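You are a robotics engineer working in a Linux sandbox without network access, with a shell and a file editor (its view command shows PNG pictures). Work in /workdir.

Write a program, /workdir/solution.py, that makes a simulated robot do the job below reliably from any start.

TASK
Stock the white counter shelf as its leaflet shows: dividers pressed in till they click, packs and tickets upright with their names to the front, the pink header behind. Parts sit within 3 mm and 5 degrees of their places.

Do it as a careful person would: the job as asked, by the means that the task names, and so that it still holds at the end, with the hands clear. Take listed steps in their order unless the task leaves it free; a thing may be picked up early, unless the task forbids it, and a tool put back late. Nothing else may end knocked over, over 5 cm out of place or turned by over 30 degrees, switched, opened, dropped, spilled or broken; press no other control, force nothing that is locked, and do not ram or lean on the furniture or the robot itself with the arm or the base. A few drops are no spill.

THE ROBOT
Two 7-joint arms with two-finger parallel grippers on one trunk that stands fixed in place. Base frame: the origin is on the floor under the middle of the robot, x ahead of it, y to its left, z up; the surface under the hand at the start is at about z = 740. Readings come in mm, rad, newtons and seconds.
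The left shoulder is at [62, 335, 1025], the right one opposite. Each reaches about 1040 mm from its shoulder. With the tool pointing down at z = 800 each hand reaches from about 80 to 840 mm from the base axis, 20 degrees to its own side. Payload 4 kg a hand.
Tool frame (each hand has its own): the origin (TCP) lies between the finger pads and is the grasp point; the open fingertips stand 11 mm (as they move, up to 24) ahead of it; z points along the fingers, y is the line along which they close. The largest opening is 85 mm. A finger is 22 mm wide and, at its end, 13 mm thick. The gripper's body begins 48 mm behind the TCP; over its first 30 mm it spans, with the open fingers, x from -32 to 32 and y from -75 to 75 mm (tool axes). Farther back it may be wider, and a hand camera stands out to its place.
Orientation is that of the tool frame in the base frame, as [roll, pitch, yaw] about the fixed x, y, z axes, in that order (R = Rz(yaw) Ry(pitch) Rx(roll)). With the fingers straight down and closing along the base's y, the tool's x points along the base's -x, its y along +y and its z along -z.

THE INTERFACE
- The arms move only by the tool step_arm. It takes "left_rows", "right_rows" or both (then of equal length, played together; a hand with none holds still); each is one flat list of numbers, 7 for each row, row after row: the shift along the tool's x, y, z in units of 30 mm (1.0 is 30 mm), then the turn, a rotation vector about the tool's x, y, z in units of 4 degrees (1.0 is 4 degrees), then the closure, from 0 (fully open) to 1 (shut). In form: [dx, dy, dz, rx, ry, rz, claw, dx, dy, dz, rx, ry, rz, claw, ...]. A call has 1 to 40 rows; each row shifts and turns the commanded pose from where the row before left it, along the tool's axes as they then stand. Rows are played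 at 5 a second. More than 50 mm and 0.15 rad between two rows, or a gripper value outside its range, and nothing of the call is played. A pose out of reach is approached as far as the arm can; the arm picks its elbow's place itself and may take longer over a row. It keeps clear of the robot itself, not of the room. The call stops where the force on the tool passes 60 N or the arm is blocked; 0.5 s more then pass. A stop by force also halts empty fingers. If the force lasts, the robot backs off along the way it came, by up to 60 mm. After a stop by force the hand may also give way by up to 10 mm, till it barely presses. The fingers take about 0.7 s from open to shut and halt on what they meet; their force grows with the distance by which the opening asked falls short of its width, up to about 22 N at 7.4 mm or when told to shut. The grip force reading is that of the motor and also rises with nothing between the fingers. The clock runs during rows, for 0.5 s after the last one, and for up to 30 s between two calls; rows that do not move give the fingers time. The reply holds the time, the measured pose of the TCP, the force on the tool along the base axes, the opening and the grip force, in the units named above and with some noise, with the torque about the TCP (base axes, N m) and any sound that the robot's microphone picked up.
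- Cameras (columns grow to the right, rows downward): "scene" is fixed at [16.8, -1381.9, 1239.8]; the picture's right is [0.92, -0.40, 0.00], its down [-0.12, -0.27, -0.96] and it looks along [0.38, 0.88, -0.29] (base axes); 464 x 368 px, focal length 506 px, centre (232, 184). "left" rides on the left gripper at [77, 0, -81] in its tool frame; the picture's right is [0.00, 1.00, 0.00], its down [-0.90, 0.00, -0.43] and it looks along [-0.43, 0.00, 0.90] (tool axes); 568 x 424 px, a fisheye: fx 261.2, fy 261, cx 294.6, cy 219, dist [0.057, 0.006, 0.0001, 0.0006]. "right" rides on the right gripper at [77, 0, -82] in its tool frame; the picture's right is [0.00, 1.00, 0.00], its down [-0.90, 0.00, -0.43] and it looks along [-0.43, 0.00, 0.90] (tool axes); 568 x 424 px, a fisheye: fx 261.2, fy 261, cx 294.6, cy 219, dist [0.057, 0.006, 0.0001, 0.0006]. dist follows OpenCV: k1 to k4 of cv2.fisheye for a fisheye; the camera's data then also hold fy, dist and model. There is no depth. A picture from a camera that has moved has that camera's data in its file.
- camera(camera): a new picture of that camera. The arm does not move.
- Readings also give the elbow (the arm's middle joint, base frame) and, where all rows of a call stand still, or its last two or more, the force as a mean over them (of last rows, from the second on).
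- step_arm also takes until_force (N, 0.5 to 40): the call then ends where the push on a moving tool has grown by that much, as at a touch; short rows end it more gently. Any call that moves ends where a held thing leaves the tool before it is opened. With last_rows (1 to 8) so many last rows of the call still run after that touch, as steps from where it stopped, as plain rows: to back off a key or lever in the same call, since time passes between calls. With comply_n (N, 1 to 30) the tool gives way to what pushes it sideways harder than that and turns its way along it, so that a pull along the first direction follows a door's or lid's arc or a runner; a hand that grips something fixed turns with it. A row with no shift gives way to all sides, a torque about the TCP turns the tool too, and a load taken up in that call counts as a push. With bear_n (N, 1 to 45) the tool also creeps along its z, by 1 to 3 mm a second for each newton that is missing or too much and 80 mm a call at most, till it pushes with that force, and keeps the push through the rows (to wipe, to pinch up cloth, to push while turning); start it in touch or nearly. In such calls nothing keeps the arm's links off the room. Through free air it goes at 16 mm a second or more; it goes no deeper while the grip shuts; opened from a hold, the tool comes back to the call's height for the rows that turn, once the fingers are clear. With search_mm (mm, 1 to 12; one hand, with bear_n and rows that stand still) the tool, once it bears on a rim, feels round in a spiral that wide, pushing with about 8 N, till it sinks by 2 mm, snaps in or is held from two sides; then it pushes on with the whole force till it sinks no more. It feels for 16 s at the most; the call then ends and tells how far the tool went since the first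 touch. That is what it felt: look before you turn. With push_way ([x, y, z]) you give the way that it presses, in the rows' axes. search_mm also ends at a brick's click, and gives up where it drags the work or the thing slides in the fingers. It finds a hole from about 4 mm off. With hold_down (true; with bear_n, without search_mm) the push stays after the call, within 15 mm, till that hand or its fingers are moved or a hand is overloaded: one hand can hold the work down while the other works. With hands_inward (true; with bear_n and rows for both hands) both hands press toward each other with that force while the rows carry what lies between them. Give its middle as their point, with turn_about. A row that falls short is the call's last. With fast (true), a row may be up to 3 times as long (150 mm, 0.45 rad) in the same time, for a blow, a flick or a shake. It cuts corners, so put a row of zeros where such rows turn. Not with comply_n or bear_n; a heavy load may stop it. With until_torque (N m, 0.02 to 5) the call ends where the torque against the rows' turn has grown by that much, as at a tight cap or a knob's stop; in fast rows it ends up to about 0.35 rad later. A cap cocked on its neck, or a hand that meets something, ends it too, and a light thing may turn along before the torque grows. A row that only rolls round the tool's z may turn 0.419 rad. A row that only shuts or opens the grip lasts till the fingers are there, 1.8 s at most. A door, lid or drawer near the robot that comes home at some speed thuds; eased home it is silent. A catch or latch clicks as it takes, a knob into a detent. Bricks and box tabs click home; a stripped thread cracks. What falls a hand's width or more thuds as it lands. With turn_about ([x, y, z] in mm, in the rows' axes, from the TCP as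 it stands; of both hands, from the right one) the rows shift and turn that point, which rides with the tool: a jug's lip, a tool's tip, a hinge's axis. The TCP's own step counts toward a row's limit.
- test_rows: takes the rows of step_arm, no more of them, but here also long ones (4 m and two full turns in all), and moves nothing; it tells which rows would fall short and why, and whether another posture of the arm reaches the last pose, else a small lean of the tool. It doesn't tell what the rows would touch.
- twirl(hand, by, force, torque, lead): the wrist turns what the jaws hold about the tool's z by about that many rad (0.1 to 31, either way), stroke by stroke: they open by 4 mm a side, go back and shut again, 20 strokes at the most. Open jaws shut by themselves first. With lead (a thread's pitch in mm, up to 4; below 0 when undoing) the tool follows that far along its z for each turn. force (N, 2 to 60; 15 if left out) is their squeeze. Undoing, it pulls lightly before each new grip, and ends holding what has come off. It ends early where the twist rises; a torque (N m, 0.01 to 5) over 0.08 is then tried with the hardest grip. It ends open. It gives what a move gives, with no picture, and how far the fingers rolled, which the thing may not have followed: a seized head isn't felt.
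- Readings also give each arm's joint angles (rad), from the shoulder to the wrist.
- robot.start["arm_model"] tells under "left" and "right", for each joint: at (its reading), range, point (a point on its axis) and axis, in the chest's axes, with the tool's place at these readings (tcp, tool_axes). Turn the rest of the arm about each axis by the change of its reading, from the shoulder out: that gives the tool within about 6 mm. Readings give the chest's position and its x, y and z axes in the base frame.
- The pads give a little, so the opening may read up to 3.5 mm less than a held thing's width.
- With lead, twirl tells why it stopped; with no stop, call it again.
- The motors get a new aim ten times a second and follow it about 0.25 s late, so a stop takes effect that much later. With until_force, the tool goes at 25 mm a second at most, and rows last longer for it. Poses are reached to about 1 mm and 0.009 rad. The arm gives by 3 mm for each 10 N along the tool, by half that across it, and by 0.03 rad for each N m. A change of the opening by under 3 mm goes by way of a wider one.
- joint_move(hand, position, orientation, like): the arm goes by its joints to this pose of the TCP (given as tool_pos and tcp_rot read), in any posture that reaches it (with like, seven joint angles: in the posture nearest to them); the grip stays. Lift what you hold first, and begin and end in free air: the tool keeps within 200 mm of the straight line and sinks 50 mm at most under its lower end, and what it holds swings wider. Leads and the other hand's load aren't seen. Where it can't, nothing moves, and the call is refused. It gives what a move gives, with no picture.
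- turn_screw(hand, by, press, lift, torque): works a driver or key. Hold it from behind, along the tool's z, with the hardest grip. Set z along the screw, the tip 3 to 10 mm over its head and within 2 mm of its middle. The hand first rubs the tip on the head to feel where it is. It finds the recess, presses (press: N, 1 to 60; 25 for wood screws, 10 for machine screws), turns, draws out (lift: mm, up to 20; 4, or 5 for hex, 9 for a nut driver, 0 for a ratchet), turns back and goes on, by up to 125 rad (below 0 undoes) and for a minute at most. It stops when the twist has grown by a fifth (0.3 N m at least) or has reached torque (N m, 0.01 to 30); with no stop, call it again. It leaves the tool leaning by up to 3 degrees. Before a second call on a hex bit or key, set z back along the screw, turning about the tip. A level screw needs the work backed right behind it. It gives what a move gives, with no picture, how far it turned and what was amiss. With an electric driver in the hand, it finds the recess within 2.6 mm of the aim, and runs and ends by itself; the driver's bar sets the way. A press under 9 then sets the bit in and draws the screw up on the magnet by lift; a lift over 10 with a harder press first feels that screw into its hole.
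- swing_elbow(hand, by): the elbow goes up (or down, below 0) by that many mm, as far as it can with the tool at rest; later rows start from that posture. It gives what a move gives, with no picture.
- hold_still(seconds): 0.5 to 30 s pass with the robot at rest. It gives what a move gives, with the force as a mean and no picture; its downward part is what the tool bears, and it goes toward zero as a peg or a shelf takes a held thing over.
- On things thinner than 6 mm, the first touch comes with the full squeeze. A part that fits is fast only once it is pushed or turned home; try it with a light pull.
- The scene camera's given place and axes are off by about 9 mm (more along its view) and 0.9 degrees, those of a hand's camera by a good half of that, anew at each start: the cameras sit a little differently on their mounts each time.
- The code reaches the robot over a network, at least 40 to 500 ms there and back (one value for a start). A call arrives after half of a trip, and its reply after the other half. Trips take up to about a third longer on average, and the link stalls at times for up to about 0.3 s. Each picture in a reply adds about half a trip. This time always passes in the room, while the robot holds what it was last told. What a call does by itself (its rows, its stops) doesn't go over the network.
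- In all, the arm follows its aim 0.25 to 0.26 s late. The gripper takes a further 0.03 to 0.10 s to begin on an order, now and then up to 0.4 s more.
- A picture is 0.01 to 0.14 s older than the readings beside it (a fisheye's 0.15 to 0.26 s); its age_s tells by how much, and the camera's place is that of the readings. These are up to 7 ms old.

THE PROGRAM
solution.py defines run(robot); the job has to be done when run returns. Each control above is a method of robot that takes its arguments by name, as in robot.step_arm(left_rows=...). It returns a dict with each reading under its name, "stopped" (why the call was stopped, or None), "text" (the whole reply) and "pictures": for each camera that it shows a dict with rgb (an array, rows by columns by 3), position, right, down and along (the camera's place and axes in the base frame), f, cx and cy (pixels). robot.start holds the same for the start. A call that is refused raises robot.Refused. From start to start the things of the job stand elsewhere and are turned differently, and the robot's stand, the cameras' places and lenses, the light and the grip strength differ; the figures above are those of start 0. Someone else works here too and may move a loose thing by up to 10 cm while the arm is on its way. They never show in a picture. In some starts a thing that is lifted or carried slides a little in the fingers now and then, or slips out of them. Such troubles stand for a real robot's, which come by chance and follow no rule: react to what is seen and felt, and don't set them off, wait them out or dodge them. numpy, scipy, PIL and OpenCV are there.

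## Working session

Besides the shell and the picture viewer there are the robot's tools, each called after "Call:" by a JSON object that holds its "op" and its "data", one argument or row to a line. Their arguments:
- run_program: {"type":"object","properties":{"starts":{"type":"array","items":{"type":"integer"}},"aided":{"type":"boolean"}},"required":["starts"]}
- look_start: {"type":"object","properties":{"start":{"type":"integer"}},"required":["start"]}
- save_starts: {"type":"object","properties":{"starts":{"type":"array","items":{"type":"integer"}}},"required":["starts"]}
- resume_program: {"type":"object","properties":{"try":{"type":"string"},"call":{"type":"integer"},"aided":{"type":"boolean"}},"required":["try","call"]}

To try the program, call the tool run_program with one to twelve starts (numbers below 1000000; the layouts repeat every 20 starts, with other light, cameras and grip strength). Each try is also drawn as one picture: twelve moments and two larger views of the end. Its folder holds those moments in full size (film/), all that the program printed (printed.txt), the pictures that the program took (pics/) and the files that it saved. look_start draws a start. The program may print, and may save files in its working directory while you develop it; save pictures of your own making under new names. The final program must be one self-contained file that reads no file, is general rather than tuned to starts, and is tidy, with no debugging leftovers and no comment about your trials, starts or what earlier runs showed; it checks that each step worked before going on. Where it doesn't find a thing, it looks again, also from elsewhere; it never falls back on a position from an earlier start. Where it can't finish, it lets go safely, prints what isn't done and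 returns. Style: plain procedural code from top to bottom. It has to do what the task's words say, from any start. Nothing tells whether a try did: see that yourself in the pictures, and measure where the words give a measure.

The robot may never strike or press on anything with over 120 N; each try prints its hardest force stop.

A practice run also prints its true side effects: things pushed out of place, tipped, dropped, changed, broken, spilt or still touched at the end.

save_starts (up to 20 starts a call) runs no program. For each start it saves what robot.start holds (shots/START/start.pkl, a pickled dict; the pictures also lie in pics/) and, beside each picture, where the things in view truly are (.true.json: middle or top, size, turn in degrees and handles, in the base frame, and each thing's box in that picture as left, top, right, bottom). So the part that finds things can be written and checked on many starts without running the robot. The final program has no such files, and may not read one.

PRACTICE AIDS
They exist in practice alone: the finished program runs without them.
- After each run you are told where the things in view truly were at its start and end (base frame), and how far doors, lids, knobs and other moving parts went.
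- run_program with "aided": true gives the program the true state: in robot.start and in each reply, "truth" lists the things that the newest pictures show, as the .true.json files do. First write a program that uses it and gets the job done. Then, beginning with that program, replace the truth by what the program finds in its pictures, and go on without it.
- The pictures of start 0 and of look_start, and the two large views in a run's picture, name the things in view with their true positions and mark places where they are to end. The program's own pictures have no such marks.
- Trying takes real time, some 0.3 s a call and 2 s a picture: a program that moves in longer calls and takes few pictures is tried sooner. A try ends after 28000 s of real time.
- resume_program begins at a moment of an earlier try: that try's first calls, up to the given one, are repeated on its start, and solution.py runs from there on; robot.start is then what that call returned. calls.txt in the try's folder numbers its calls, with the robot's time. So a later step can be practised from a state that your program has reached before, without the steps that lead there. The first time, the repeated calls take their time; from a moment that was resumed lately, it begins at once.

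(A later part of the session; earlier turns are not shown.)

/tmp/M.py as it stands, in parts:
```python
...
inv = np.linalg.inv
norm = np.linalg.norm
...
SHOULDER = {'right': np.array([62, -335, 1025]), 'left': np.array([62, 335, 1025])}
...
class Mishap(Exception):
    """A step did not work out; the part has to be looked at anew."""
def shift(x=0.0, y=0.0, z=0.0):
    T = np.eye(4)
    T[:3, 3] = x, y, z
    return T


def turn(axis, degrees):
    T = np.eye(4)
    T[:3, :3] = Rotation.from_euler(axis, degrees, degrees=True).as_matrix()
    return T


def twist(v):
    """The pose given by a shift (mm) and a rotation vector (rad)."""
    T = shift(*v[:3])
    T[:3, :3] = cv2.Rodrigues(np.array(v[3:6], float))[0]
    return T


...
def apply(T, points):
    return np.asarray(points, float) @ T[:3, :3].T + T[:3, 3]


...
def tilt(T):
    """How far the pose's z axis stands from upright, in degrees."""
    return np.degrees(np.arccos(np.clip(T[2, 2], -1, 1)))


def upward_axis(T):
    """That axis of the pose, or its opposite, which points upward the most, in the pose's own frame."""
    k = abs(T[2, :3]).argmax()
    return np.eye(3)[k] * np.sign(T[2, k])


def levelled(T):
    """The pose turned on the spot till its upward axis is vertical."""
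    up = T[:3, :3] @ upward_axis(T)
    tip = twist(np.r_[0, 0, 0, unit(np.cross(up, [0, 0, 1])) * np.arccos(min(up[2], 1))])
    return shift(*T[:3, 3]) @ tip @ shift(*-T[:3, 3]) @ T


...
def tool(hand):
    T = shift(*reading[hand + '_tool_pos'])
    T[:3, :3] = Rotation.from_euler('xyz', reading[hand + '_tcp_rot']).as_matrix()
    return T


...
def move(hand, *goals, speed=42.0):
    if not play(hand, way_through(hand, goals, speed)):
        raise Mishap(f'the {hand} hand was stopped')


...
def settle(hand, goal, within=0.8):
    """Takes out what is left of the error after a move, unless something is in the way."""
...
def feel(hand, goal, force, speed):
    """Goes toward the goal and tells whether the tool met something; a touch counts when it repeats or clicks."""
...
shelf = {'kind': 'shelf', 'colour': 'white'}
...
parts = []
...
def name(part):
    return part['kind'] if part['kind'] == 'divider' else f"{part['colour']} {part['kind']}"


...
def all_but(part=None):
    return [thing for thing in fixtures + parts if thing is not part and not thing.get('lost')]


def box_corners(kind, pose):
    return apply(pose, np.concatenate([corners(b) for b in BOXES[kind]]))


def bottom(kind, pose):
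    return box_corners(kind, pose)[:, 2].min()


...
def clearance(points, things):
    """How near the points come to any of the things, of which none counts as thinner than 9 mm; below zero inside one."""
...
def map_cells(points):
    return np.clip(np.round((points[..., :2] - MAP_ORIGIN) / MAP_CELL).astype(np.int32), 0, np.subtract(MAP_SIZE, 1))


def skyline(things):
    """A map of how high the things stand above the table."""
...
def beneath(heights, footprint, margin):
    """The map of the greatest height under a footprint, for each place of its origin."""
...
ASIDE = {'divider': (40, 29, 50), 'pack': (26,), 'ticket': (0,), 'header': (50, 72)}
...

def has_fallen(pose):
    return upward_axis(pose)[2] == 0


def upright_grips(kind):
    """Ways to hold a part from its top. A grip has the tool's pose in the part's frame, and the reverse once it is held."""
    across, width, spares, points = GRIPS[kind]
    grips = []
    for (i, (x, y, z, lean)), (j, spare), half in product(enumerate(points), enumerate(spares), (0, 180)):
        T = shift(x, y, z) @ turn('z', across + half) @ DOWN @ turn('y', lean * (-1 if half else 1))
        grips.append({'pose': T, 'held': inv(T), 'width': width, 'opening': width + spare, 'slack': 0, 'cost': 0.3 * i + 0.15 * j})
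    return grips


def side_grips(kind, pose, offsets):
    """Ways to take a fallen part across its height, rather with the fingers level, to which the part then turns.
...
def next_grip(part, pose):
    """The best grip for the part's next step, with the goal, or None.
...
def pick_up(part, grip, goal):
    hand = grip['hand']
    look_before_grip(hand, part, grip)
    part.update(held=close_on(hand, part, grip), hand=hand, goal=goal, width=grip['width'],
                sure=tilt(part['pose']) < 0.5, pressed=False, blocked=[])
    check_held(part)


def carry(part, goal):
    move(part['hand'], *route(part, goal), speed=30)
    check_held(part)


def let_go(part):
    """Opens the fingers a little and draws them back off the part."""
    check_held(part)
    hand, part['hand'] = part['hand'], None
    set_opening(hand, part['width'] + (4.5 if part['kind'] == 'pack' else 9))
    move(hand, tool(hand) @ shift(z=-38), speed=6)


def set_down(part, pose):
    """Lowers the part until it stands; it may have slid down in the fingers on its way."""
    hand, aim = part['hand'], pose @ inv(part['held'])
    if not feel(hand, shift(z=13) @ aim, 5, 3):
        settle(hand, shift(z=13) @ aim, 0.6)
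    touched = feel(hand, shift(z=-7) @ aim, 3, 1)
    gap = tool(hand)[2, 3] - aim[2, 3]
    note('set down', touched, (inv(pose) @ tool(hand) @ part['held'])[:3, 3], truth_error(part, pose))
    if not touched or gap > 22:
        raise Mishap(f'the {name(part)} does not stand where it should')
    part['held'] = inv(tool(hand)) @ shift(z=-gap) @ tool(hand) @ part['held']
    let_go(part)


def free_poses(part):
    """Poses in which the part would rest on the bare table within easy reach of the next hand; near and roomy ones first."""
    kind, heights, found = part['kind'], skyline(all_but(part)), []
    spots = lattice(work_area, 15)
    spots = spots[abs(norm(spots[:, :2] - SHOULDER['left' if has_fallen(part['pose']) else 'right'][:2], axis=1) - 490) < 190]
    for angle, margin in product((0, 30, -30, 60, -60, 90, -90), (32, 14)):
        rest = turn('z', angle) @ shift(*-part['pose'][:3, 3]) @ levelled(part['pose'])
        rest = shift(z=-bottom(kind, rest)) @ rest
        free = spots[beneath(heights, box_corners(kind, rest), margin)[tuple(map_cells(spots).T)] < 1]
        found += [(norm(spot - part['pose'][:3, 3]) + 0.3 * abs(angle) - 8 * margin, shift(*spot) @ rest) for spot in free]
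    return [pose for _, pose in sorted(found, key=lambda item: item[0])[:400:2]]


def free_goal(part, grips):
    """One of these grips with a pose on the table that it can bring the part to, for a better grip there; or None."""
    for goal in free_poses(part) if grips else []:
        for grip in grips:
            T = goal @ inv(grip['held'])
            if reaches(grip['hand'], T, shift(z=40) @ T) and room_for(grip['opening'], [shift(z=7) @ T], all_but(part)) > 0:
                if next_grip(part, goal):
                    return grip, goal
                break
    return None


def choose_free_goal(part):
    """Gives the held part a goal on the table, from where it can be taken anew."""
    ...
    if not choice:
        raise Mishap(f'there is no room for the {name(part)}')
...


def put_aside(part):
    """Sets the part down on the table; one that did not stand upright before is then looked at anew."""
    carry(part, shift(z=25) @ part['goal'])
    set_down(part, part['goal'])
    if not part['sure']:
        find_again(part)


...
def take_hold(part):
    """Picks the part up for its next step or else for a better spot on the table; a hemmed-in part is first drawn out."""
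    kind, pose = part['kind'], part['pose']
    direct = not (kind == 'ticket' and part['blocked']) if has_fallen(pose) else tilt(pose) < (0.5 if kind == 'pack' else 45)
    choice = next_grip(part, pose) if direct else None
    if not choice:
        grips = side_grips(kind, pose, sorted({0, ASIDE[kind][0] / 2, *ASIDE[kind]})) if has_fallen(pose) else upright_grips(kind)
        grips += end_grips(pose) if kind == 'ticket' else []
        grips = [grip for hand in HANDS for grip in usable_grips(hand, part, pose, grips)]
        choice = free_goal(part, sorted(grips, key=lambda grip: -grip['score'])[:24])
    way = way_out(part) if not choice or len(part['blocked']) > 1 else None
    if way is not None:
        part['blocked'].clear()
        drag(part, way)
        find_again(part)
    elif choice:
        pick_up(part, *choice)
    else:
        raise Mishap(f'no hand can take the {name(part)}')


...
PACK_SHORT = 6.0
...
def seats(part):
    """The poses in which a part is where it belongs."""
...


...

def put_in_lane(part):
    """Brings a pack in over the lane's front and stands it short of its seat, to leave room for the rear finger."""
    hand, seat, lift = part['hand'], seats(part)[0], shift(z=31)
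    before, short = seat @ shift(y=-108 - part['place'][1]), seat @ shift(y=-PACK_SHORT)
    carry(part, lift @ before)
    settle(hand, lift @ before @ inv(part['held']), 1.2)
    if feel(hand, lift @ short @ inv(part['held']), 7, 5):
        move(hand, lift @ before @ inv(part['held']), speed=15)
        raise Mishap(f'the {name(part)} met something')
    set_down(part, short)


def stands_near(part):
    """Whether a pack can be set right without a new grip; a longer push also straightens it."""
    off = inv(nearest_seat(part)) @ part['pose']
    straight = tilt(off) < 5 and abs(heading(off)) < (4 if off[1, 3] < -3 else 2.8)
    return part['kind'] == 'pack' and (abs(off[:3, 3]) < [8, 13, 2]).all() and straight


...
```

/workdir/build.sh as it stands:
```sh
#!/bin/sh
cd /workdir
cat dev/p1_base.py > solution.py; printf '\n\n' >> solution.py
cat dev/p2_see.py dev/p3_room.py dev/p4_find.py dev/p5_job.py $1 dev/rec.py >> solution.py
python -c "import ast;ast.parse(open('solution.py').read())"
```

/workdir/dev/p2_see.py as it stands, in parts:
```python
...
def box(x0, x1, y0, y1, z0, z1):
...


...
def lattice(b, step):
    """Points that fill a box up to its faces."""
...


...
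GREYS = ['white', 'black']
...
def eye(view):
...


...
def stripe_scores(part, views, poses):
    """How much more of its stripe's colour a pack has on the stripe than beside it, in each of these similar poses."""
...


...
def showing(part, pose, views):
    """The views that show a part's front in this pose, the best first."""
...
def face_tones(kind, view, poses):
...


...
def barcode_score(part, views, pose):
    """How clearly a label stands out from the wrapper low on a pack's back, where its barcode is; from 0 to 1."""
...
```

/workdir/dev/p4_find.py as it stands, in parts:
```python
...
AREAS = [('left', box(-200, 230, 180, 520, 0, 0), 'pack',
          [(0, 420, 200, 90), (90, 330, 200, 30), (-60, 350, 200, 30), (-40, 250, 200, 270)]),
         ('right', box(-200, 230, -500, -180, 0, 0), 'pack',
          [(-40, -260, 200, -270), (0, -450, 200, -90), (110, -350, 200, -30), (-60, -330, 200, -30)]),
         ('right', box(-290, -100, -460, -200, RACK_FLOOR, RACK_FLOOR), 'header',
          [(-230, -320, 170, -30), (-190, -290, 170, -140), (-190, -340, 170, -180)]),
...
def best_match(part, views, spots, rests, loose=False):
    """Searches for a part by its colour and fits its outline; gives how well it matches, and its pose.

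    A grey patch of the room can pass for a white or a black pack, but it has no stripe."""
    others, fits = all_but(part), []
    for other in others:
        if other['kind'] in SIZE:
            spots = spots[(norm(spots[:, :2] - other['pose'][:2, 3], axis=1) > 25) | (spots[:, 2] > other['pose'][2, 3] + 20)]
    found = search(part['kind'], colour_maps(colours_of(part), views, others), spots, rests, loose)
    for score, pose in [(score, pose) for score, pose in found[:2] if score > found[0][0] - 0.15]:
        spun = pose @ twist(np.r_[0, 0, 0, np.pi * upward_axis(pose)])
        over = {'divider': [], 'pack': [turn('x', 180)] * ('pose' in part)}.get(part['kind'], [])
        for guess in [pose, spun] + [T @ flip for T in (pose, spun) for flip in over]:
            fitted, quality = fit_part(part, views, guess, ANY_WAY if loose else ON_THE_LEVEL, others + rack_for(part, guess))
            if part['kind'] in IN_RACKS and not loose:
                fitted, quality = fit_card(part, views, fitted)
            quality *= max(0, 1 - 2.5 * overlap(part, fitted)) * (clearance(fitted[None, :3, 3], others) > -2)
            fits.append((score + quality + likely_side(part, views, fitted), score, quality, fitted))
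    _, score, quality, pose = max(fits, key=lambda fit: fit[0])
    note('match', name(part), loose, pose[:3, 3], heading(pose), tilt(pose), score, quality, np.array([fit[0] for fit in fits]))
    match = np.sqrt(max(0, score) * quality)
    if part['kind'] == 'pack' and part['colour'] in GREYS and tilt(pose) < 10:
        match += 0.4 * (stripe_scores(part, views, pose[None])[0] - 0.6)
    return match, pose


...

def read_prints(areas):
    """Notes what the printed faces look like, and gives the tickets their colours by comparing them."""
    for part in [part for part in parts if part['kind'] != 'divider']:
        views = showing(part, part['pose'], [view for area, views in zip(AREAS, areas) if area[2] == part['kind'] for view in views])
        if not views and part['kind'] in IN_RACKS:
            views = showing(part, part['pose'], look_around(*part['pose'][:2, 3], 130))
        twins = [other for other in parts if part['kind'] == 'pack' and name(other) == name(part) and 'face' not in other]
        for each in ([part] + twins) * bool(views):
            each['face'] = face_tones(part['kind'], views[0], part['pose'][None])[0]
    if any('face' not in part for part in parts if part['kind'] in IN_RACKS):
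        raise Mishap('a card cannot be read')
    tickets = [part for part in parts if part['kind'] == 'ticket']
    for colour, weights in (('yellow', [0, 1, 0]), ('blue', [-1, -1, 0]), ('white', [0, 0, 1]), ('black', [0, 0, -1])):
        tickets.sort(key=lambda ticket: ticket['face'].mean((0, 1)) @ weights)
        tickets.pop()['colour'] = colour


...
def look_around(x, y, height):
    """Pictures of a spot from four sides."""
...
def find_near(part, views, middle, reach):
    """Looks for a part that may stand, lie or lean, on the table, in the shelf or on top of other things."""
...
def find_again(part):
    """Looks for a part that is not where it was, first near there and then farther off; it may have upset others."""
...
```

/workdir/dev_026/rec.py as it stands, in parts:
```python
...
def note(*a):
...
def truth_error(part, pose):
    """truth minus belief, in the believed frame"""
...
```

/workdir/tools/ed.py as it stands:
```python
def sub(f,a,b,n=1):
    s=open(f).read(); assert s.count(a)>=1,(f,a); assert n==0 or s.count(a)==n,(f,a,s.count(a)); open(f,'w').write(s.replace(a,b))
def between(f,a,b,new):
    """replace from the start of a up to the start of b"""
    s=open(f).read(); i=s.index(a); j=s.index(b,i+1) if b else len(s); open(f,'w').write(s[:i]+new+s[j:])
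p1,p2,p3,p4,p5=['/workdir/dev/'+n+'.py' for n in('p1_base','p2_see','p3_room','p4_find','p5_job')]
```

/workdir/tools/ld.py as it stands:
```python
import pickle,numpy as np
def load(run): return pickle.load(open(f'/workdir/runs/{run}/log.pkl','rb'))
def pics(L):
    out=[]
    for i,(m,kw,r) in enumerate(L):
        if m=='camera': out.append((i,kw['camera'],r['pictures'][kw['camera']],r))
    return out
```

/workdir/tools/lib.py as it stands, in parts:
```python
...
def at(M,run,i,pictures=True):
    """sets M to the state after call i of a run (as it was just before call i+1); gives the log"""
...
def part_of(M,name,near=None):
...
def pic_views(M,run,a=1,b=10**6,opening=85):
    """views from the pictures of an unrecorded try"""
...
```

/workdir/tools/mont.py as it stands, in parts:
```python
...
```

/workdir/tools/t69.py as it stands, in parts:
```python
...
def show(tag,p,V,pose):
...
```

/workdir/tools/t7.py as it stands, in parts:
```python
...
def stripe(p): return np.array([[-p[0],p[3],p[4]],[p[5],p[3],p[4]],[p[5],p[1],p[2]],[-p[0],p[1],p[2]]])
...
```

```bash
cd /workdir/tools; python - <<'E'
from ed import *
sub(p4,"""        spun = pose @ twist(np.r_[0, 0, 0, np.pi * upward_axis(pose)])
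        over = {'divider': [], 'pack': [turn('x', 180)] * ('pose' in part)}.get(part['kind'], [])
        for guess in [pose, spun] + [T @ flip for T in (pose, spun) for flip in over]:
""","""        any_side_up = part['kind'] != 'divider' and tilt(pose) > 45 or part['kind'] == 'pack' and 'pose' in part
        axes = np.eye(3) if any_side_up else [upward_axis(pose)]
        for guess in [pose] + [pose @ twist(np.r_[0, 0, 0, np.pi * axis]) for axis in axes]:
""")
sub(p4,"""    if part['kind'] == 'pack' and part['colour'] in GREYS and tilt(pose) < 10:
        match += 0.4 * (stripe_scores(part, views, pose[None])[0] - 0.6)
""","""    if part['kind'] == 'pack' and part['colour'] in GREYS and abs(pose[2, 2]) > 0.985:
        marks = 0.6 * barcode_score(part, views, pose) if on_its_head(pose) else stripe_scores(part, views, pose[None])[0]
        match += 0.4 * (marks - 0.6)
""")
sub(p4,"but it has no stripe.","but it has neither stripe nor barcode.")
sub(p5,'''def has_fallen(pose):
    return upward_axis(pose)[2] == 0


def upright_grips(kind):
    """Ways to hold a part from its top. A grip''','''def upright_grips(kind, foot=False):
    """Ways to hold a part by its top or its foot. A grip''')
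sub(p5,"T = shift(x, y, z) @ turn('z', across + half)","T = turn('x', 180 * foot) @ shift(x, y, z) @ turn('z', across + half)")
sub(p1,'def levelled(T):','''def has_fallen(T):
    return upward_axis(T)[2] == 0


def on_its_head(T):
    return upward_axis(T)[2] < 0


def levelled(T):''')
between(p5,"def free_poses","def free_goal",'''def free_poses(part):
    """Poses in which to leave the part on the bare table within easy reach of the next hand; near and roomy ones first.

    A pack that stands on its head is left so far aslant that it lies down."""
    kind, heights, found = part['kind'], skyline(all_but(part)), []
    spots = lattice(work_area, 15)
    spots = spots[abs(norm(spots[:, :2] - SHOULDER['left' if tilt(part['pose']) > 45 else 'right'][:2], axis=1) - 490) < 190]
    for angle, margin, lean in product((0, 30, -30, 60, -60, 90, -90), (32, 14), (42, -42) if on_its_head(part['pose']) else [0]):
        rest = turn('z', angle) @ shift(*-part['pose'][:3, 3]) @ levelled(part['pose']) @ turn('x', lean)
        rest = shift(z=-bottom(kind, rest)) @ rest
        free = spots[beneath(heights, box_corners(kind, rest), margin + abs(lean) / 3)[tuple(map_cells(spots).T)] < 1]
        found += [(norm(spot - part['pose'][:3, 3]) + 0.3 * abs(angle) - 8 * margin, shift(*spot) @ rest) for spot in free]
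    return [pose for _, pose in sorted(found, key=lambda item: item[0])[:400:2]]


''')
sub(p5,"                if next_grip(part, goal):","                if on_its_head(goal) or next_grip(part, goal):")
sub(p5,"    carry(part, shift(z=25) @ part['goal'])\n","    carry(part, shift(z=25) @ levelled(part['goal']))\n")
sub(p5,"""        grips = side_grips(kind, pose, sorted({0, ASIDE[kind][0] / 2, *ASIDE[kind]})) if has_fallen(pose) else upright_grips(kind)
""","""        offsets = sorted({0, ASIDE[kind][0] / 2, *ASIDE[kind]})
        grips = side_grips(kind, pose, offsets) if has_fallen(pose) else upright_grips(kind, foot=on_its_head(pose))
""")
between(p5,"def set_down","def free_poses",'''def set_down(part, pose):
    """Lowers the part until it stands; it may have slid up or down in the fingers on its way."""
    hand, aim = part['hand'], pose @ inv(part['held'])
    if not feel(hand, shift(z=13) @ aim, 5, 3):
        settle(hand, shift(z=13) @ aim, 0.6)
    touched = feel(hand, shift(z=-7) @ aim, 3, 1) or feel(hand, shift(z=-24) @ aim, 3, 1)
    gap = tool(hand)[2, 3] - aim[2, 3]
    note('set down', touched, (inv(pose) @ tool(hand) @ part['held'])[:3, 3], truth_error(part, pose))
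    if not touched or gap > 22:
        raise Mishap(f'the {name(part)} does not stand where it should')
    part.update(held=inv(tool(hand)) @ shift(z=-gap) @ tool(hand) @ part['held'], sure=part['sure'] and gap > -7)
    let_go(part)


''')
between(p5,"def put_in_lane","def stands_near",'''def put_in_lane(part):
    """Stands a pack short of its seat, to leave room for the rear finger. It comes in over the lane's front if that is free."""
    hand, seat, lift = part['hand'], seats(part)[0], shift(z=31)
    before, short = lift @ seat @ shift(y=-108 - part['place'][1]), seat @ shift(y=-PACK_SHORT)
    if clearance(apply(before, lattice(box(-42, 42, -22, 38, -36, 36), 8)), [other for other in parts if other is not part]) < 5:
        before = shift(z=85) @ short
    carry(part, before)
    settle(hand, before @ inv(part['held']), 1.2)
    if feel(hand, lift @ short @ inv(part['held']), 7, 5):
        move(hand, before @ inv(part['held']), speed=15)
        raise Mishap(f'the {name(part)} met something')
    set_down(part, short)


''')
between(p4,"def read_prints","    if any('face' not in part",'''def read_prints(areas):
    """Notes what the printed faces look like, and gives the tickets their colours by comparing them."""
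    printed = [part for part in parts if part['kind'] != 'divider']
    for part in printed:
        read_print(part, [view for area, views in zip(AREAS, areas) if area[2] == part['kind'] for view in views])
    for part in printed:
        if 'face' not in part:
            read_print(part, look_around(*part['pose'][:2, 3], 130))
''')
sub(p4,"def read_prints",'''def read_print(part, views):
    """Notes a part's front as the best of the views shows it; the other pack of its colour looks the same."""
    twins = [other for other in parts if part['kind'] == 'pack' and name(other) == name(part) and 'face' not in other]
    for view, each in product(showing(part, part['pose'], views)[:1], [part] + twins):
        each['face'] = face_tones(part['kind'], view, part['pose'][None])[0]


def read_prints''')
E
cat > t70.py <<'E'
"""the lying and upside-down packs of 026_99, from its pictures"""
from lib import *
import t69
M=t69.M;N=[];M.note=lambda *a:N.append(a)
L=load('027_start99');k=[i for i,s in enumerate(pickle.load(open('/workdir/runs/027_start99/states.pkl','rb'))) if s['work_area'].any()][0]
for a,b,col in ((188,205,'white'),(215,221,'white'),(241,247,'white'),(290,306,'white'),(317,324,'white'),(357,363,'white'),(533,569,'yellow')):
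    at(M,'027_start99',k);V=pic_views(M,'026_start99',a,b)
    for j in range(0,len(V)-3,4):
        vs=V[j:j+4];mid=np.mean([v['tool'][:2,3] for v in vs],0);p=part_of(M,col+' pack');M.parts[:]=[q for q in M.parts if q['kind']!='divider']
        p['pose']=M.shift(*mid,776)@M.turn('z',-90);p['lost']=True
        m,pose=M.find_near(p,vs,mid,130)
        t69.show('%d m%.2f %s'%(vs[0]['i'],m,pose[:3,3].round()),p,vs,pose)
E
export OMP_NUM_THREADS=1; python t70.py
```

```text
188 m0.91 [ 360. -464.  762.] white pack t 90 upy+ q0.87 p-1.00 s 0.00 b1.00 | t 90 upy- q0.87 p-1.00 s 0.00 b0.00 | t 90 upy- q0.86 p-1.00 s 0.00 b0.00 | t 90 upy+ q0.87 p-1.00 s 0.00 b0.16 |
198 m0.87 [ 360. -464.  762.] white pack t 90 upy+ q0.80 p-1.00 s 0.00 b0.55 | t 90 upy- q0.79 p-1.00 s-0.00 b0.00 | t 90 upy- q0.79 p-1.00 s-0.00 b0.00 | t 90 upy+ q0.80 p-1.00 s 0.00 b0.11 |
215 m0.86 [ 382. -468.  762.] white pack t 90 upy+ q0.78 p-1.00 s 0.00 b0.60 | t 90 upy- q0.78 p-1.00 s-0.00 b0.00 | t 90 upy- q0.79 p-1.00 s-0.00 b0.00 | t 90 upy+ q0.79 p-1.00 s 0.00 b0.15 |
241 m0.88 [ 324. -293.  762.] white pack t 90 upy+ q0.82 p-1.00 s 0.00 b1.00 | t 90 upy- q0.82 p-1.00 s-0.00 b0.00 | t 90 upy- q0.81 p-1.00 s-0.00 b0.00 | t 90 upy+ q0.82 p-1.00 s 0.00 b0.17 |
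290 m0.89 [351. -40. 776.] white pack t180 upz- q0.93 p-1.00 s 0.00 b1.00 | t180 upz- q0.93 p-1.00 s 0.00 b0.04 | t  0 upz+ q0.71 p-1.00 s 0.00 b0.26 | t  0 upz+ q0.63 p-1.00 s 0.00 b0.34 |
299 m0.89 [351. -40. 776.] white pack t180 upz- q0.92 p-1.00 s 0.00 b1.00 | t180 upz- q0.91 p-1.00 s 0.00 b0.05 | t  0 upz+ q0.71 p-1.00 s 0.00 b0.18 | t  0 upz+ q0.64 p-1.00 s 0.00 b0.12 |
317 m0.91 [352. -41. 776.] white pack t180 upz- q0.95 p-1.00 s 0.00 b1.00 | t180 upz- q0.95 p-1.00 s 0.00 b0.05 | t  0 upz+ q0.71 p-1.00 s 0.00 b0.09 | t  0 upz+ q0.62 p-1.00 s 0.00 b0.17 |
357 m0.89 [352. -80. 776.] white pack t180 upz- q0.93 p-1.00 s 0.00 b1.00 | t180 upz- q0.92 p-1.00 s 0.00 b0.03 | t  0 upz+ q0.70 p-1.00 s 0.00 b0.12 | t  0 upz+ q0.63 p-1.00 s 0.00 b0.05 |
533 m0.58 [ 481. -497.  762.] yellow pack t 90 upy+ q0.83 p 0.35 s 0.00 b1.00 | t 90 upy- q0.83 p 0.35 s 0.00 b0.00 | t 90 upy- q0.69 p 0.36 s-0.20 b0.00 | t 90 upy+ q0.72 p 0.35 s-0.16 b0.00 |
542 m0.60 [ 481. -497.  762.] yellow pack t 90 upy+ q0.81 p 0.35 s 0.00 b1.00 | t 90 upy- q0.80 p 0.35 s-0.36 b0.00 | t 90 upy- q0.80 p 0.27 s-0.22 b0.00 | t 90 upy+ q0.79 p 0.35 s 0.00 b0.00 |
551 m0.77 [ 322. -291.  762.] yellow pack t 90 upy+ q0.75 p 0.35 s 0.60 b1.00 | t 90 upy- q0.75 p 0.13 s-0.15 b0.00 | t 90 upy- q0.74 p 0.42 s 0.00 b0.00 | t 90 upy+ q0.73 p 0.35 s 0.00 b0.27 |
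```

```bash
cd /workdir; cat > dev/x15.py <<'E'


# dev: practise packs that lie, stand on their heads, block a lane or have slid up
_S = {'n': 0}
_take_hold = take_hold
def take_hold(part):
    if part['kind'] == 'pack' and 'seq' not in part:
        part['seq'] = _S['n']; _S['n'] += 1
    k = part.get('seq')
    if k in (0, 2, 5) and not part.get('stage'):
        part['stage'] = 1
        note('PRACTICE TOPPLE', name(part))
        _take_hold(part)
        if part['hand']:
            true = part['pose']
            part['pose'] = true @ turn('x', 180)
            part['held'] = part['held'] @ turn('x', 180)
            choose_free_goal(part)
            pose = part['pose']; part['pose'] = true
            _held = part['held']
            carry(part, shift(z=25) @ levelled(part['goal']))
            set_down(part, part['goal'])
            part['pose'] = part['pose'] @ turn('x', 180)
            find_again(part)
        return
    if k in (0, 2) and part.get('stage') == 1 and has_fallen(part['pose']):
        part['stage'] = 2
        note('PRACTICE FLIP', name(part))
        part['pose'] = part['pose'] @ turn('y', 180)
    if k == 1 and not part.get('stage'):
        part['stage'] = 1
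        other = [p for p in parts if p is not part and name(p) == name(part)][0]
        choice = next_grip({**other, 'place': part['place']}, other['pose']) if not other['done'] else None
        other['place'] = part['place']
        choice = next_grip(other, other['pose']) if not other['done'] else None
        if choice:
            note('PRACTICE BLOCK', name(other))
            pick_up(other, *choice)
            other['goal'] = shelf['pose'] @ shift(part['place'][0], -118, 35.75)
            put_aside(other)
        other['place'] = None if not other['done'] else other['place']
    _take_hold(part)
    if k == 3 and part['hand'] and not part.get('stage'):
        part['stage'] = 1
        note('PRACTICE SLID UP', name(part))
        part['held'] = part['held'] @ shift(z=-12)
_stock = stock
def stock(kind):
    if kind in ('divider', 'pack'):
        _stock(kind)
E
sed -i "/choice = next_grip({\*\*other/d" dev/x15.py; ./build.sh dev/x15.py
```

```text
(no output)
```

Call:
{"op": "run_program", "data": {
  "starts": [93,99,4,7],
  "aided": true
}}

```text
start 93: the program ran to its end; ended at 2221 s after 711 calls; force stops 0; side effects: none; picture: runs/028_start93/film.png
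truly, at the start (base frame, mm): counter shelf middle [519.0, -164.0, 785.0], turned -93.0 degrees; white travel pack middle [487.0, 229.0, 776.0], turned 176.0 degrees; white travel pack middle [407.0, -430.0, 776.0], turned -37.0 degrees; white lane ticket middle [287.0, -2.0, 766.0], turned -90.0 degrees; yellow travel pack middle [549.0, -523.0, 776.0], turned 3.0 degrees; yellow travel pack middle [383.0, 137.0, 776.0], turned -92.0 degrees; yellow lane ticket middle [287.0, 148.0, 766.0], turned -90.0 degrees; blue travel pack middle [434.0, -541.0, 776.0], turned -111.0 degrees; blue travel pack middle [526.0, 127.0, 776.0], turned -66.0 degrees; blue lane ticket middle [287.0, -77.0, 766.0], turned -90.0 degrees; black travel pack middle [367.0, 251.0, 776.0], turned 72.0 degrees; black travel pack middle [502.0, -429.0, 776.0], turned -89.0 degrees; black lane ticket middle [287.0, 73.0, 766.0], turned -90.0 degrees; pink header board middle [292.0, -475.0, 779.0], turned -90.0 degrees; lane divider middle [293.0, -157.0, 766.0], turned -86.0 degrees; lane divider middle [339.0, -232.0, 766.0], turned -78.0 degrees
truly, at the end (base frame, mm): counter shelf middle [519.0, -164.0, 785.0], turned -93.0 degrees; white travel pack middle [500.0, -17.0, 796.0], turned -93.0 degrees; white travel pack middle [558.0, -20.0, 796.0], turned -93.0 degrees; white lane ticket middle [287.0, -2.0, 766.0], turned -90.0 degrees; yellow travel pack middle [495.0, -113.0, 796.0], turned -94.0 degrees; yellow travel pack middle [552.0, -117.0, 796.0], turned -94.0 degrees; yellow lane ticket middle [287.0, 148.0, 766.0], turned -90.0 degrees; blue travel pack middle [489.0, -209.0, 796.0], turned -93.0 degrees; blue travel pack middle [547.0, -214.0, 796.0], turned -93.0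 degrees; blue lane ticket middle [287.0, -77.0, 766.0], turned -90.0 degrees; black travel pack middle [483.0, -305.0, 796.0], turned -93.0 degrees; black travel pack middle [541.0, -310.0, 796.0], turned -93.0 degrees; black lane ticket middle [287.0, 73.0, 766.0], turned -90.0 degrees; pink header board middle [292.0, -475.0, 779.0], turned -90.0 degrees; lane divider middle [521.0, -164.0, 777.0], turned -93.0 degrees; lane divider middle [515.0, -259.0, 777.0], turned -93.0 degrees
Trying again: the left hand fell short.
Trying again: the left hand fell short.
Trying again: the left hand fell short.
Trying again: the left hand fell short.
Trying again: there is no room for the blue pack.
Trying again: there is no room for the blue pack.
Trying again: there is no room for the blue pack.
Trying again: there is no room for the blue pack.
Trying again: the right hand fell short.
Trying again: the right hand fell short.
Trying again: the right hand fell short.
Trying again: the right hand fell short.
Not done: pink header, white ticket, blue ticket, black ticket, yellow ticket

start 99: the program ran to its end; ended at 2367 s after 770 calls; force stops 0; side effects: none; picture: runs/028_start99/film.png
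truly, at the start (base frame, mm): counter shelf middle [483.0, -199.0, 785.0], turned -86.0 degrees; white travel pack middle [644.0, 148.0, 776.0], turned 57.0 degrees; white travel pack middle [374.0, -466.0, 776.0], turned -78.0 degrees; white lane ticket middle [287.0, -52.0, 766.0], turned -90.0 degrees; yellow travel pack middle [516.0, -599.0, 776.0], turned 78.0 degrees; yellow travel pack middle [428.0, 84.0, 776.0], turned -100.0 degrees; yellow lane ticket middle [287.0, 98.0, 766.0], turned -90.0 degrees; blue travel pack middle [423.0, -603.0, 776.0], turned -61.0 degrees; blue travel pack middle [551.0, 72.0, 776.0], turned -88.0 degrees; blue lane ticket middle [287.0, -127.0, 766.0], turned -90.0 degrees; black travel pack middle [428.0, 227.0, 776.0], turned 165.0 degrees; black travel pack middle [519.0, -472.0, 776.0], turned -99.0 degrees; black lane ticket middle [287.0, 23.0, 766.0], turned -90.0 degrees; pink header board middle [292.0, -525.0, 779.0], turned -90.0 degrees; lane divider middle [303.0, -260.0, 766.0], turned -88.0 degrees; lane divider middle [306.0, -316.0, 766.0], turned -91.0 degrees
truly, at the end (base frame, mm): counter shelf middle [483.0, -199.0, 785.0], turned -86.0 degrees; white travel pack middle [445.0, -58.0, 796.0], turned -86.0 degrees; white travel pack middle [504.0, -54.0, 796.0], turned -85.0 degrees; white lane ticket middle [287.0, -52.0, 766.0], turned -90.0 degrees; yellow travel pack middle [453.0, -152.0, 796.0], turned -85.0 degrees; yellow travel pack middle [511.0, -150.0, 796.0], turned -86.0 degrees; yellow lane ticket middle [287.0, 98.0, 766.0], turned -90.0 degrees; blue travel pack middle [518.0, -245.0, 796.0], turned -86.0 degrees; blue travel pack middle [460.0, -249.0, 796.0], turned -86.0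 degrees; blue lane ticket middle [287.0, -127.0, 766.0], turned -90.0 degrees; black travel pack middle [468.0, -344.0, 796.0], turned -87.0 degrees; black travel pack middle [525.0, -341.0, 796.0], turned -86.0 degrees; black lane ticket middle [287.0, 23.0, 766.0], turned -90.0 degrees; pink header board middle [292.0, -525.0, 779.0], turned -90.0 degrees; lane divider middle [492.0, -294.0, 777.0], turned -86.0 degrees; lane divider middle [485.0, -199.0, 777.0], turned -86.0 degrees
Trying again: the fingers missed the white pack.
Not done: pink header, yellow ticket, black ticket, white ticket, blue ticket

start 4: the program ran to its end; ended at 3147 s after 973 calls; force stops 0; side effects: none; picture: runs/028_start4/film.png
truly, at the start (base frame, mm): counter shelf middle [568.0, -91.0, 785.0], turned -90.0 degrees; white travel pack middle [640.0, 285.0, 776.0], turned -116.0 degrees; white travel pack middle [497.0, -373.0, 776.0], turned -134.0 degrees; white lane ticket middle [387.0, 48.0, 766.0], turned -90.0 degrees; yellow travel pack middle [648.0, -470.0, 776.0], turned 73.0 degrees; yellow travel pack middle [479.0, 175.0, 776.0], turned 145.0 degrees; yellow lane ticket middle [387.0, 198.0, 766.0], turned -90.0 degrees; blue travel pack middle [536.0, -483.0, 776.0], turned 18.0 degrees; blue travel pack middle [644.0, 167.0, 776.0], turned -97.0 degrees; blue lane ticket middle [387.0, -27.0, 766.0], turned -90.0 degrees; black travel pack middle [544.0, 311.0, 776.0], turned 65.0 degrees; black travel pack middle [627.0, -351.0, 776.0], turned -68.0 degrees; black lane ticket middle [387.0, 123.0, 766.0], turned -90.0 degrees; pink header board middle [392.0, -425.0, 779.0], turned -90.0 degrees; lane divider middle [382.0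, -100.0, 766.0], turned -80.0 degrees; lane divider middle [393.0, -218.0, 766.0], turned -91.0 degrees
truly, at the end (base frame, mm): counter shelf middle [568.0, -91.0, 785.0], turned -90.0 degrees; white travel pack middle [600.0, 52.0, 796.0], turned -90.0 degrees; white travel pack middle [543.0, 53.0, 796.0], turned -91.0 degrees; white lane ticket middle [387.0, 48.0, 766.0], turned -90.0 degrees; yellow travel pack middle [600.0, -45.0, 796.0], turned -90.0 degrees; yellow travel pack middle [543.0, -43.0, 796.0], turned -90.0 degrees; yellow lane ticket middle [387.0, 198.0, 766.0], turned -90.0 degrees; blue travel pack middle [599.0, -139.0, 796.0], turned -90.0 degrees; blue travel pack middle [542.0, -139.0, 796.0], turned -91.0 degrees; blue lane ticket middle [387.0, -27.0, 766.0], turned -90.0 degrees; black travel pack middle [540.0, -235.0, 796.0], turned -90.0 degrees; black travel pack middle [599.0, -234.0, 796.0], turned -90.0 degrees; black lane ticket middle [387.0, 123.0, 766.0], turned -90.0 degrees; pink header board middle [392.0, -425.0, 779.0], turned -90.0 degrees; lane divider middle [570.0, -187.0, 777.0], turned -90.0 degrees; lane divider middle [570.0, -91.0, 777.0], turned -91.0 degrees
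Trying again: the left hand fell short.
Trying again: the left hand fell short.
Trying again: the left hand fell short.
Trying again: the left hand fell short.
Trying again: the right hand fell short.
Trying again: the right hand fell short.
Trying again: the right hand fell short.
Trying again: the right hand fell short.
Trying again: the left hand fell short.
Trying again: the left hand fell short.
Trying again: the left hand fell short.
Trying again: the left hand fell short.
Not done: pink header, yellow ticket, black ticket, white ticket, blue ticket

start 7: the program ran to its end; ended at 2926 s after 907 calls; force stops 0; side effects: none; picture: runs/028_start7/film.png
truly, at the start (base frame, mm): counter shelf middle [481.0, -108.0, 785.0], turned -90.0 degrees; white travel pack middle [639.0, 264.0, 776.0], turned -108.0 degrees; white travel pack middle [397.0, -395.0, 776.0], turned 141.0 degrees; white lane ticket middle [287.0, 47.0, 766.0], turned -90.0 degrees; yellow travel pack middle [549.0, -498.0, 776.0], turned 98.0 degrees; yellow travel pack middle [355.0, 163.0, 776.0], turned 92.0 degrees; yellow lane ticket middle [287.0, 198.0, 766.0], turned -90.0 degrees; blue travel pack middle [430.0, -511.0, 776.0], turned 72.0 degrees; blue travel pack middle [540.0, 195.0, 776.0], turned -72.0 degrees; blue lane ticket middle [287.0, -27.0, 766.0], turned -90.0 degrees; black travel pack middle [453.0, 275.0, 776.0], turned 91.0 degrees; black travel pack middle [593.0, -382.0, 776.0], turned -115.0 degrees; black lane ticket middle [287.0, 123.0, 766.0], turned -90.0 degrees; pink header board middle [292.0, -425.0, 779.0], turned -90.0 degrees; lane divider middle [287.0, -133.0, 766.0], turned -101.0 degrees; lane divider middle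 [307.0, -188.0, 766.0], turned -78.0 degrees
truly, at the end (base frame, mm): counter shelf middle [481.0, -108.0, 785.0], turned -90.0 degrees; white travel pack middle [453.0, 35.0, 796.0], turned -90.0 degrees; white travel pack middle [510.0, 36.0, 796.0], turned -90.0 degrees; white lane ticket middle [287.0, 47.0, 766.0], turned -90.0 degrees; yellow travel pack middle [453.0, -59.0, 796.0], turned -89.0 degrees; yellow travel pack middle [511.0, -61.0, 796.0], turned -89.0 degrees; yellow lane ticket middle [287.0, 198.0, 766.0], turned -90.0 degrees; blue travel pack middle [512.0, -157.0, 796.0], turned -89.0 degrees; blue travel pack middle [454.0, -155.0, 796.0], turned -90.0 degrees; blue lane ticket middle [287.0, -27.0, 766.0], turned -90.0 degrees; black travel pack middle [512.0, -253.0, 796.0], turned -90.0 degrees; black travel pack middle [306.0, -191.0, 762.0], turned 179.0 degrees; black lane ticket middle [287.0, 123.0, 766.0], turned -90.0 degrees; pink header board middle [292.0, -425.0, 779.0], turned -90.0 degrees; lane divider middle [483.0, -108.0, 777.0], turned -90.0 degrees; lane divider middle [483.0, -204.0, 777.0], turned -90.0 degrees
Trying again: the black pack is not where it was.
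Trying again: the black pack is not where it was.
Trying again: the black pack is not where it was.
Trying again: the black pack is not where it was.
Trying again: the left hand fell short.
Trying again: the black pack is not where it was.
Trying again: the black pack is not where it was.
Trying again: the black pack is not where it was.
Trying again: the black pack is not where it was.
Trying again: the black pack is not where it was.
Trying again: the black pack is not where it was.
Trying again: the black pack is not where it was.
Trying again: the black pack is not where it was.
Not done: black pack, pink header, blue ticket, white ticket, black ticket, yellow ticket
```

```bash
cd /workdir; for s in 93 4; do echo == $s; grep -n "PRACTICE\|MISHAP\|again\|set down\|>>\|meeting\|dragged\|closed.*pack" runs/028_start$s/notes.txt | grep -v "snap" | cut -c1-190 | head -75; done
```

```text
== 93
8:[24] left again [2.03, -1.54, -3.73] [2.88, -13.32, 2.05]
61:[142] PRACTICE TOPPLE white pack
63:[148] closed white pack right [0.23, 0.04, -0.05] 43.5 [0.4, 0.8, 0.1]
65:[158] set down True [-0.46, 1.52, 2.87] T[-0.4, 1.8, 2.8] y-0 t42
70:[172] again white pack [327.36, -277.29, 762.0] 173.39 90.0 0.77 T[0.7, 0.0, 0.6] y1 t90
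71:[172] PRACTICE FLIP white pack
73:[179] closed white pack left [-0.33, 0.16, 0.3] 71.9 [0.0, 0.1, 1.7]
75:[184] meeting [420.0, -20.0, 850.0] 0 [18.0, 0.0, 38.0] -133.77 -37.46
76:[189] closed white pack right [-0.39, -0.23, -0.67] 43.7 [-0.5, 1.3, 1.0]
84:[206] set down True [0.24, 0.21, 0.58] T[1.1, 0.4, 0.2] y-1 t180
89:[220] again white pack [386.79, -29.83, 775.75] 90.39 180.0 0.87 T[0.2, -0.2, -0.2] y-0 t180
91:[226] closed white pack left [0.26, -0.23, 0.35] 43.8 [0.7, 0.1, -0.5]
93:[235] MISHAP the left hand fell short
95:[246] MISHAP the left hand fell short
97:[257] MISHAP the left hand fell short
99:[268] MISHAP the left hand fell short
100:[271] PRACTICE BLOCK black pack
102:[284] closed black pack right [-0.43, -0.18, 0.25] 43.8 [0.3, 0.5, 0.0]
104:[294] set down True [0.11, 0.73, 4.9] T[-4.2, 0.3, 7.2] y0 t15
106:[302] closed black pack right [-0.24, -0.39, 0.65] 43.6 [0.1, -0.1, -0.5]
108:[311] set down True [0.5, 0.28, -0.1] T[0.6, -0.2, 0.2] y0 t0
113:[322] PRACTICE TOPPLE blue pack
115:[327] closed blue pack right [0.0, -0.02, 0.15] 43.6 [0.4, 0.1, 0.2]
116:[327] MISHAP there is no room for the blue pack
117:[329] MISHAP there is no room for the blue pack
118:[331] MISHAP there is no room for the blue pack
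119:[332] MISHAP there is no room for the blue pack
121:[341] closed yellow pack right [-0.54, -0.52, 0.75] 43.9 [-1.2, -0.2, 2.5]
122:[341] PRACTICE SLID UP yellow pack
124:[348] set down True [-0.5, 0.06, -11.9] T[0.4, 0.2, 0.2] y0 t0
130:[369] closed blue pack right [-0.42, -0.12, 0.75] 43.5 [0.2, 0.5, 0.4]
132:[379] set down True [-0.07, 0.08, 0.2] T[0.6, 0.2, 0.2] y-1 t0
137:[392] PRACTICE TOPPLE white pack
139:[400] closed white pack right [0.14, -0.28, -0.25] 43.7 [-0.2, 0.4, -0.4]
141:[407] set down True [-0.56, 2.64, 1.87] T[-1.2, 2.9, 1.8] y0 t42
142:[409] MISHAP the right hand fell short
143:[410] MISHAP the right hand fell short
144:[411] MISHAP the right hand fell short
145:[412] MISHAP the right hand fell short
147:[420] closed black pack right [-0.23, 0.2, 0.65] 43.7 [0.2, 0.0, -1.1]
149:[426] set down True [0.29, -0.19, 0.2] T[0.4, -0.5, 0.2] y0 t1
155:[446] closed yellow pack right [-0.52, -0.28, 0.15] 43.5 [0.4, 0.0, -0.3]
157:[455] set down True [0.1, -0.15, 0.5] T[-0.5, -0.3, 0.2] y0 t1
166:[477] again white pack [318.1, -213.33, 762.0] 60.89 90.0 0.9 T[0.6, 0.0, -0.2] y-1 t90
168:[484] closed white pack left [-0.21, -0.12, 0.4] 70.9 [-0.4, 0.0, -0.6]
170:[489] meeting [420.0, -20.0, 850.0] 0 [-18.0, 0.0, 38.0] 42.01 -40.28
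171:[497] closed white pack right [-0.27, 0.07, -0.5] 43.8 [-0.6, 0.6, 0.7]
173:[514] set down True [-0.25, -0.53, 0.59] T[2.0, -0.5, 0.2] y-0 t0
178:[528] again white pack [387.1, -43.26, 775.75] 89.11 0.0 0.79 T[-0.7, -0.9, 0.2] y-0 t0
180:[536] closed white pack right [-0.22, -0.44, 0.55] 43.5 [-1.3, 0.7, 0.9]
182:[544] set down True [-0.32, -0.58, 0.0] T[-0.8, -0.2, 0.2] y-1 t0
191:[566] again blue pack [433.44, -540.18, 775.75] -110.12 0.0 0.72 T[0.6, 0.8, 0.2] y0 t0
193:[573] closed blue pack right [-0.4, 0.11, 0.75] 43.7 [-0.1, -0.8, 2.1]
195:[583] set down True [-0.57, 0.55, 0.1] T[-0.1, 1.2, 0.2] y0 t0
208:[614] again white pack [484.85, 214.13, 762.0] 54.95 90.0 0.83 T[0.8, 0.0, -0.8] y1 t90
210:[619] closed white pack left [0.16, 0.39, 0.41] 71.6 [0.2, -0.5, -0.3]
212:[624] meeting [420.0, -20.0, 850.0] 0 [18.0, 0.0, 38.0] -133.82 -37.3
213:[632] closed white pack right [-0.4, -0.08, -0.46] 43.8 [0.0, -1.1, 1.2]
221:[650] set down True [0.76, -0.13, -0.05] T[0.0, 0.4, 0.2] y0 t0
226:[664] again white pack [386.73, -45.14, 775.75] 90.04 0.0 0.8 T[-0.9, -0.3, 0.2] y-0 t0
228:[669] closed white pack right [-0.22, -0.26, 0.45] 43.6 [-0.2, -0.5, -0.5]
230:[679] set down True [0.09, 0.32, 0.2] T[-0.4, 0.7, 0.2] y0 t0
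== 4
6:[24] left again [-0.42, 3.49, -3.3] [5.97, -10.44, 9.17]
59:[131] PRACTICE TOPPLE white pack
61:[136] closed white pack right [-0.2, -0.07, -0.15] 43.8 [-0.7, 0.0, 0.6]
63:[146] set down True [0.15, 1.9, 2.23] T[0.8, 1.9, 2.7] y0 t42
68:[157] again white pack [395.99, -222.12, 762.0] 44.12 90.0 0.92 T[-0.1, 0.0, 0.1] y-0 t90
69:[157] PRACTICE FLIP white pack
71:[165] closed white pack left [0.55, 0.29, 0.1] 71.8 [-0.4, 1.0, -0.7]
73:[169] meeting [430.87, -20.0, 850.0] 0 [18.0, 0.0, 38.0] -134.77 -37.0
74:[175] closed white pack right [-0.39, -0.41, -0.12] 43.6 [-0.1, 0.3, -0.1]
76:[187] set down True [0.49, 0.49, -0.22] T[0.7, 0.2, 0.2] y0 t179
81:[201] again white pack [403.14, -138.23, 775.75] -0.04 180.0 0.83 T[0.1, 0.2, -0.2] y0 t180
83:[207] closed white pack left [0.12, -0.62, -0.25] 44.1 [-0.5, -0.6, 0.8]
85:[211] MISHAP the left hand fell short
87:[216] MISHAP the left hand fell short
89:[221] MISHAP the left hand fell short
91:[226] MISHAP the left hand fell short
93:[242] closed black pack right [0.16, -0.12, 0.55] 43.6 [0.8, 0.0, -0.2]
95:[253] set down True [-1.03, 0.03, 3.9] T[-1.5, 0.0, 0.2] y0 t0
100:[265] PRACTICE TOPPLE yellow pack
102:[271] closed yellow pack right [0.58, 0.21, 0.15] 43.3 [1.0, -0.3, 0.1]
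104:[279] set down True [-0.38, 2.58, 1.84] T[0.1, 2.8, 1.9] y0 t42
105:[281] MISHAP the right hand fell short
106:[282] MISHAP the right hand fell short
107:[283] MISHAP the right hand fell short
108:[284] MISHAP the right hand fell short
110:[292] closed blue pack right [0.15, 0.29, 0.35] 43.2 [-0.6, -0.1, -0.2]
111:[292] PRACTICE SLID UP blue pack
113:[304] set down True [-0.25, 0.19, -11.7] T[-0.4, -0.2, 0.2] y0 t0
119:[323] closed yellow pack right [0.24, 0.35, -0.05] 43.6 [-0.2, 0.5, 0.2]
121:[334] set down True [0.63, -0.33, -0.2] T[2.5, 0.1, 0.2] y-1 t0
126:[350] dragged yellow pack [2.41, 3.79, 0.0] [-0.4, 0.15, -0.18] [2.6, 3.5, 0.1] [-0.4, -0.7, 2.9] NOW [600.0, -45.0, 796.0] yaw -90.0 tilt 0
130:[355] PRACTICE TOPPLE white pack
132:[363] closed white pack left [-0.31, 0.34, -0.05] 43.7 [-0.1, 0.2, -0.7]
134:[369] set down True [0.15, 2.87, 1.39] T[0.5, 3.2, 1.6] y-0 t42
139:[383] again white pack [643.53, 304.19, 762.0] 154.63 90.0 0.86 T[-1.4, 0.0, 0.5] y-1 t90
141:[389] closed white pack left [-0.11, -0.41, -0.6] 71.1 [0.4, 0.2, 0.2]
143:[395] meeting [430.52, -20.0, 850.0] 0 [-18.0, 0.0, 38.0] -138.68 -39.42
144:[399] closed white pack right [-0.09, -0.2, 0.45] 43.7 [0.3, -1.7, 1.4]
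151:[415] set down True [-0.26, 0.47, 0.55] T[-1.7, 0.0, 0.2] y1 t0
156:[429] again white pack [446.44, -51.07, 775.75] 90.29 0.0 0.89 T[1.1, -0.6, 0.2] y-0 t0
158:[434] closed white pack right [0.08, -0.03, 0.05] 44.1 [-0.4, -0.1, -0.4]
160:[442] set down True [0.15, 0.52, 8.2] T[0.6, 0.5, 0.2] y0 t1
166:[463] closed blue pack right [-0.32, 0.49, 0.38] 43.9 [-0.1, 0.2, -0.7]
168:[471] set down True [-0.2, 0.48, -0.1] T[-1.1, 0.6, 0.2] y0 t1
173:[489] dragged black pack [-11.95, -1.11, 0.0] [-0.12, 0.11, -0.18] [-10.5, -1.2, 0.0] [0.7, 0.8, 3.5] NOW [534.0, 310.0, 776.0] yaw 65.0 tilt 0
178:[499] again black pack [532.96, 310.68, 775.75] 65.25 0.0 0.8 T[-0.2, -1.2, 0.2] y-0 t0
183:[505] dragged black pack [6.93, -9.8, 0.0] [0.84, -0.18, -0.18] [6.8, -9.7, -0.3] [-1.2, 0.7, 3.2] NOW [541.0, 301.0, 776.0] yaw 65.0 tilt 0
188:[515] again black pack [540.33, 300.89, 775.75] 65.32 0.0 0.81 T[0.4, -0.6, 0.2] y-0 t0
189:[522] dragged black pack [-6.94, 9.79, 0.0] [1.07, 0.11, -0.18] [-7.2, 9.2, 0.1] [-0.2, -0.3, 2.9] NOW [534.0, 309.0, 776.0] yaw 65.0 tilt 0
194:[532] again black pack [531.89, 309.99, 775.75] 65.18 0.0 0.81 T[0.5, -1.0, 0.2] y-0 t0
195:[539] dragged black pack [10.89, -5.04, 0.0] [-0.59, -0.19, -0.08] [11.1, -5.0, -0.2] [-1.6, 0.4, 3.6] NOW [543.0, 305.0, 776.0] yaw 65.0 tilt 0
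200:[549] again black pack [541.83, 305.55, 775.75] 65.29 0.0 0.8 T[-0.0, -1.3, 0.2] y-0 t0
201:[555] dragged black pack [-10.9, 5.02, 0.0] [-0.33, 0.05, -0.18] [-9.9, 4.2, 0.1] [-0.3, -1.0, 5.1] NOW [534.0, 309.0, 776.0] yaw 65.0 tilt 0
206:[565] again black pack [532.49, 309.8, 775.75] 64.73 0.0 0.81 T[-0.5, -0.8, 0.2] y0 t0
208:[570] closed black pack left [-0.09, 0.25, 0.05] 43.5 [0.1, -0.4, 0.4]
210:[579] set down True [-0.18, -0.49, 0.2] T[0.3, 0.0, 0.2] y0 t0
212:[588] closed black pack right [-0.01, -0.13, 0.25] 43.3 [0.1, -0.2, 0.1]
214:[597] set down True [0.63, 0.39, 6.1] T[1.1, 0.4, 0.2] y-1 t0
219:[616] dragged black pack [1.51, 2.73, 0.0] [0.53, 0.09, -0.18] [1.1, 1.9, 0.0] [-0.7, -1.0, 3.5] NOW [540.0, -235.0, 796.0] yaw -90.0 tilt 0
227:[631] again white pack [414.09, -183.1, 775.75] 90.78 180.0 0.9 T[-1.1, 0.1, -0.2] y-1 t180
229:[637] closed white pack left [0.01, 0.01, 1.15] 43.8 [0.1, 0.2, 2.8]
231:[647] set down True [0.74, 1.76, 2.4] T[0.8, 1.6, 3.0] y0 t138
236:[659] again white pack [408.0, -185.09, 762.0] -118.88 90.0 0.81 T[-1.1, 0.0, 0.0] y29 t90
238:[665] closed white pack left [-0.54, 0.71, 0.7] 71.0 [-0.5, 0.0, -0.3]
240:[670] meeting [430.52, -20.0, 850.0] 0 [-18.0, 0.0, 38.0] -134.67 -36.54
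241:[675] closed white pack right [0.03, -0.18, 0.67] 43.6 [-0.4, -2.9, -0.5]
243:[690] set down True [-0.38, 0.23, 4.51] T[-0.7, -0.2, 2.2] y-0 t5
248:[704] again white pack [400.69, -139.15, 775.75] 179.85 0.0 0.93 T[-0.3, -1.1, 0.2] y0 t0
250:[710] closed white pack right [0.05, -0.09, 0.05] 43.4 [0.4, 0.1, -0.1]
252:[716] set down True [0.27, -0.44, 0.2] T[0.2, -0.8, 0.2] y-0 t0
261:[737] again yellow pack [489.63, 192.41, 762.0] 55.04 90.0 0.82 T[-0.7, 0.0, 0.0] y-0 t90
262:[737] PRACTICE FLIP yellow pack
264:[745] closed yellow pack left [-0.24, -0.28, 0.3] 71.6 [-0.2, -0.2, -0.2]
266:[749] meeting [430.65, -20.0, 850.0] 0 [-18.0, 0.0, 38.0] 41.24 -39.57
267:[756] closed yellow pack right [-0.02, -0.43, 0.03] 43.3 [-0.5, 0.0, 0.1]
```

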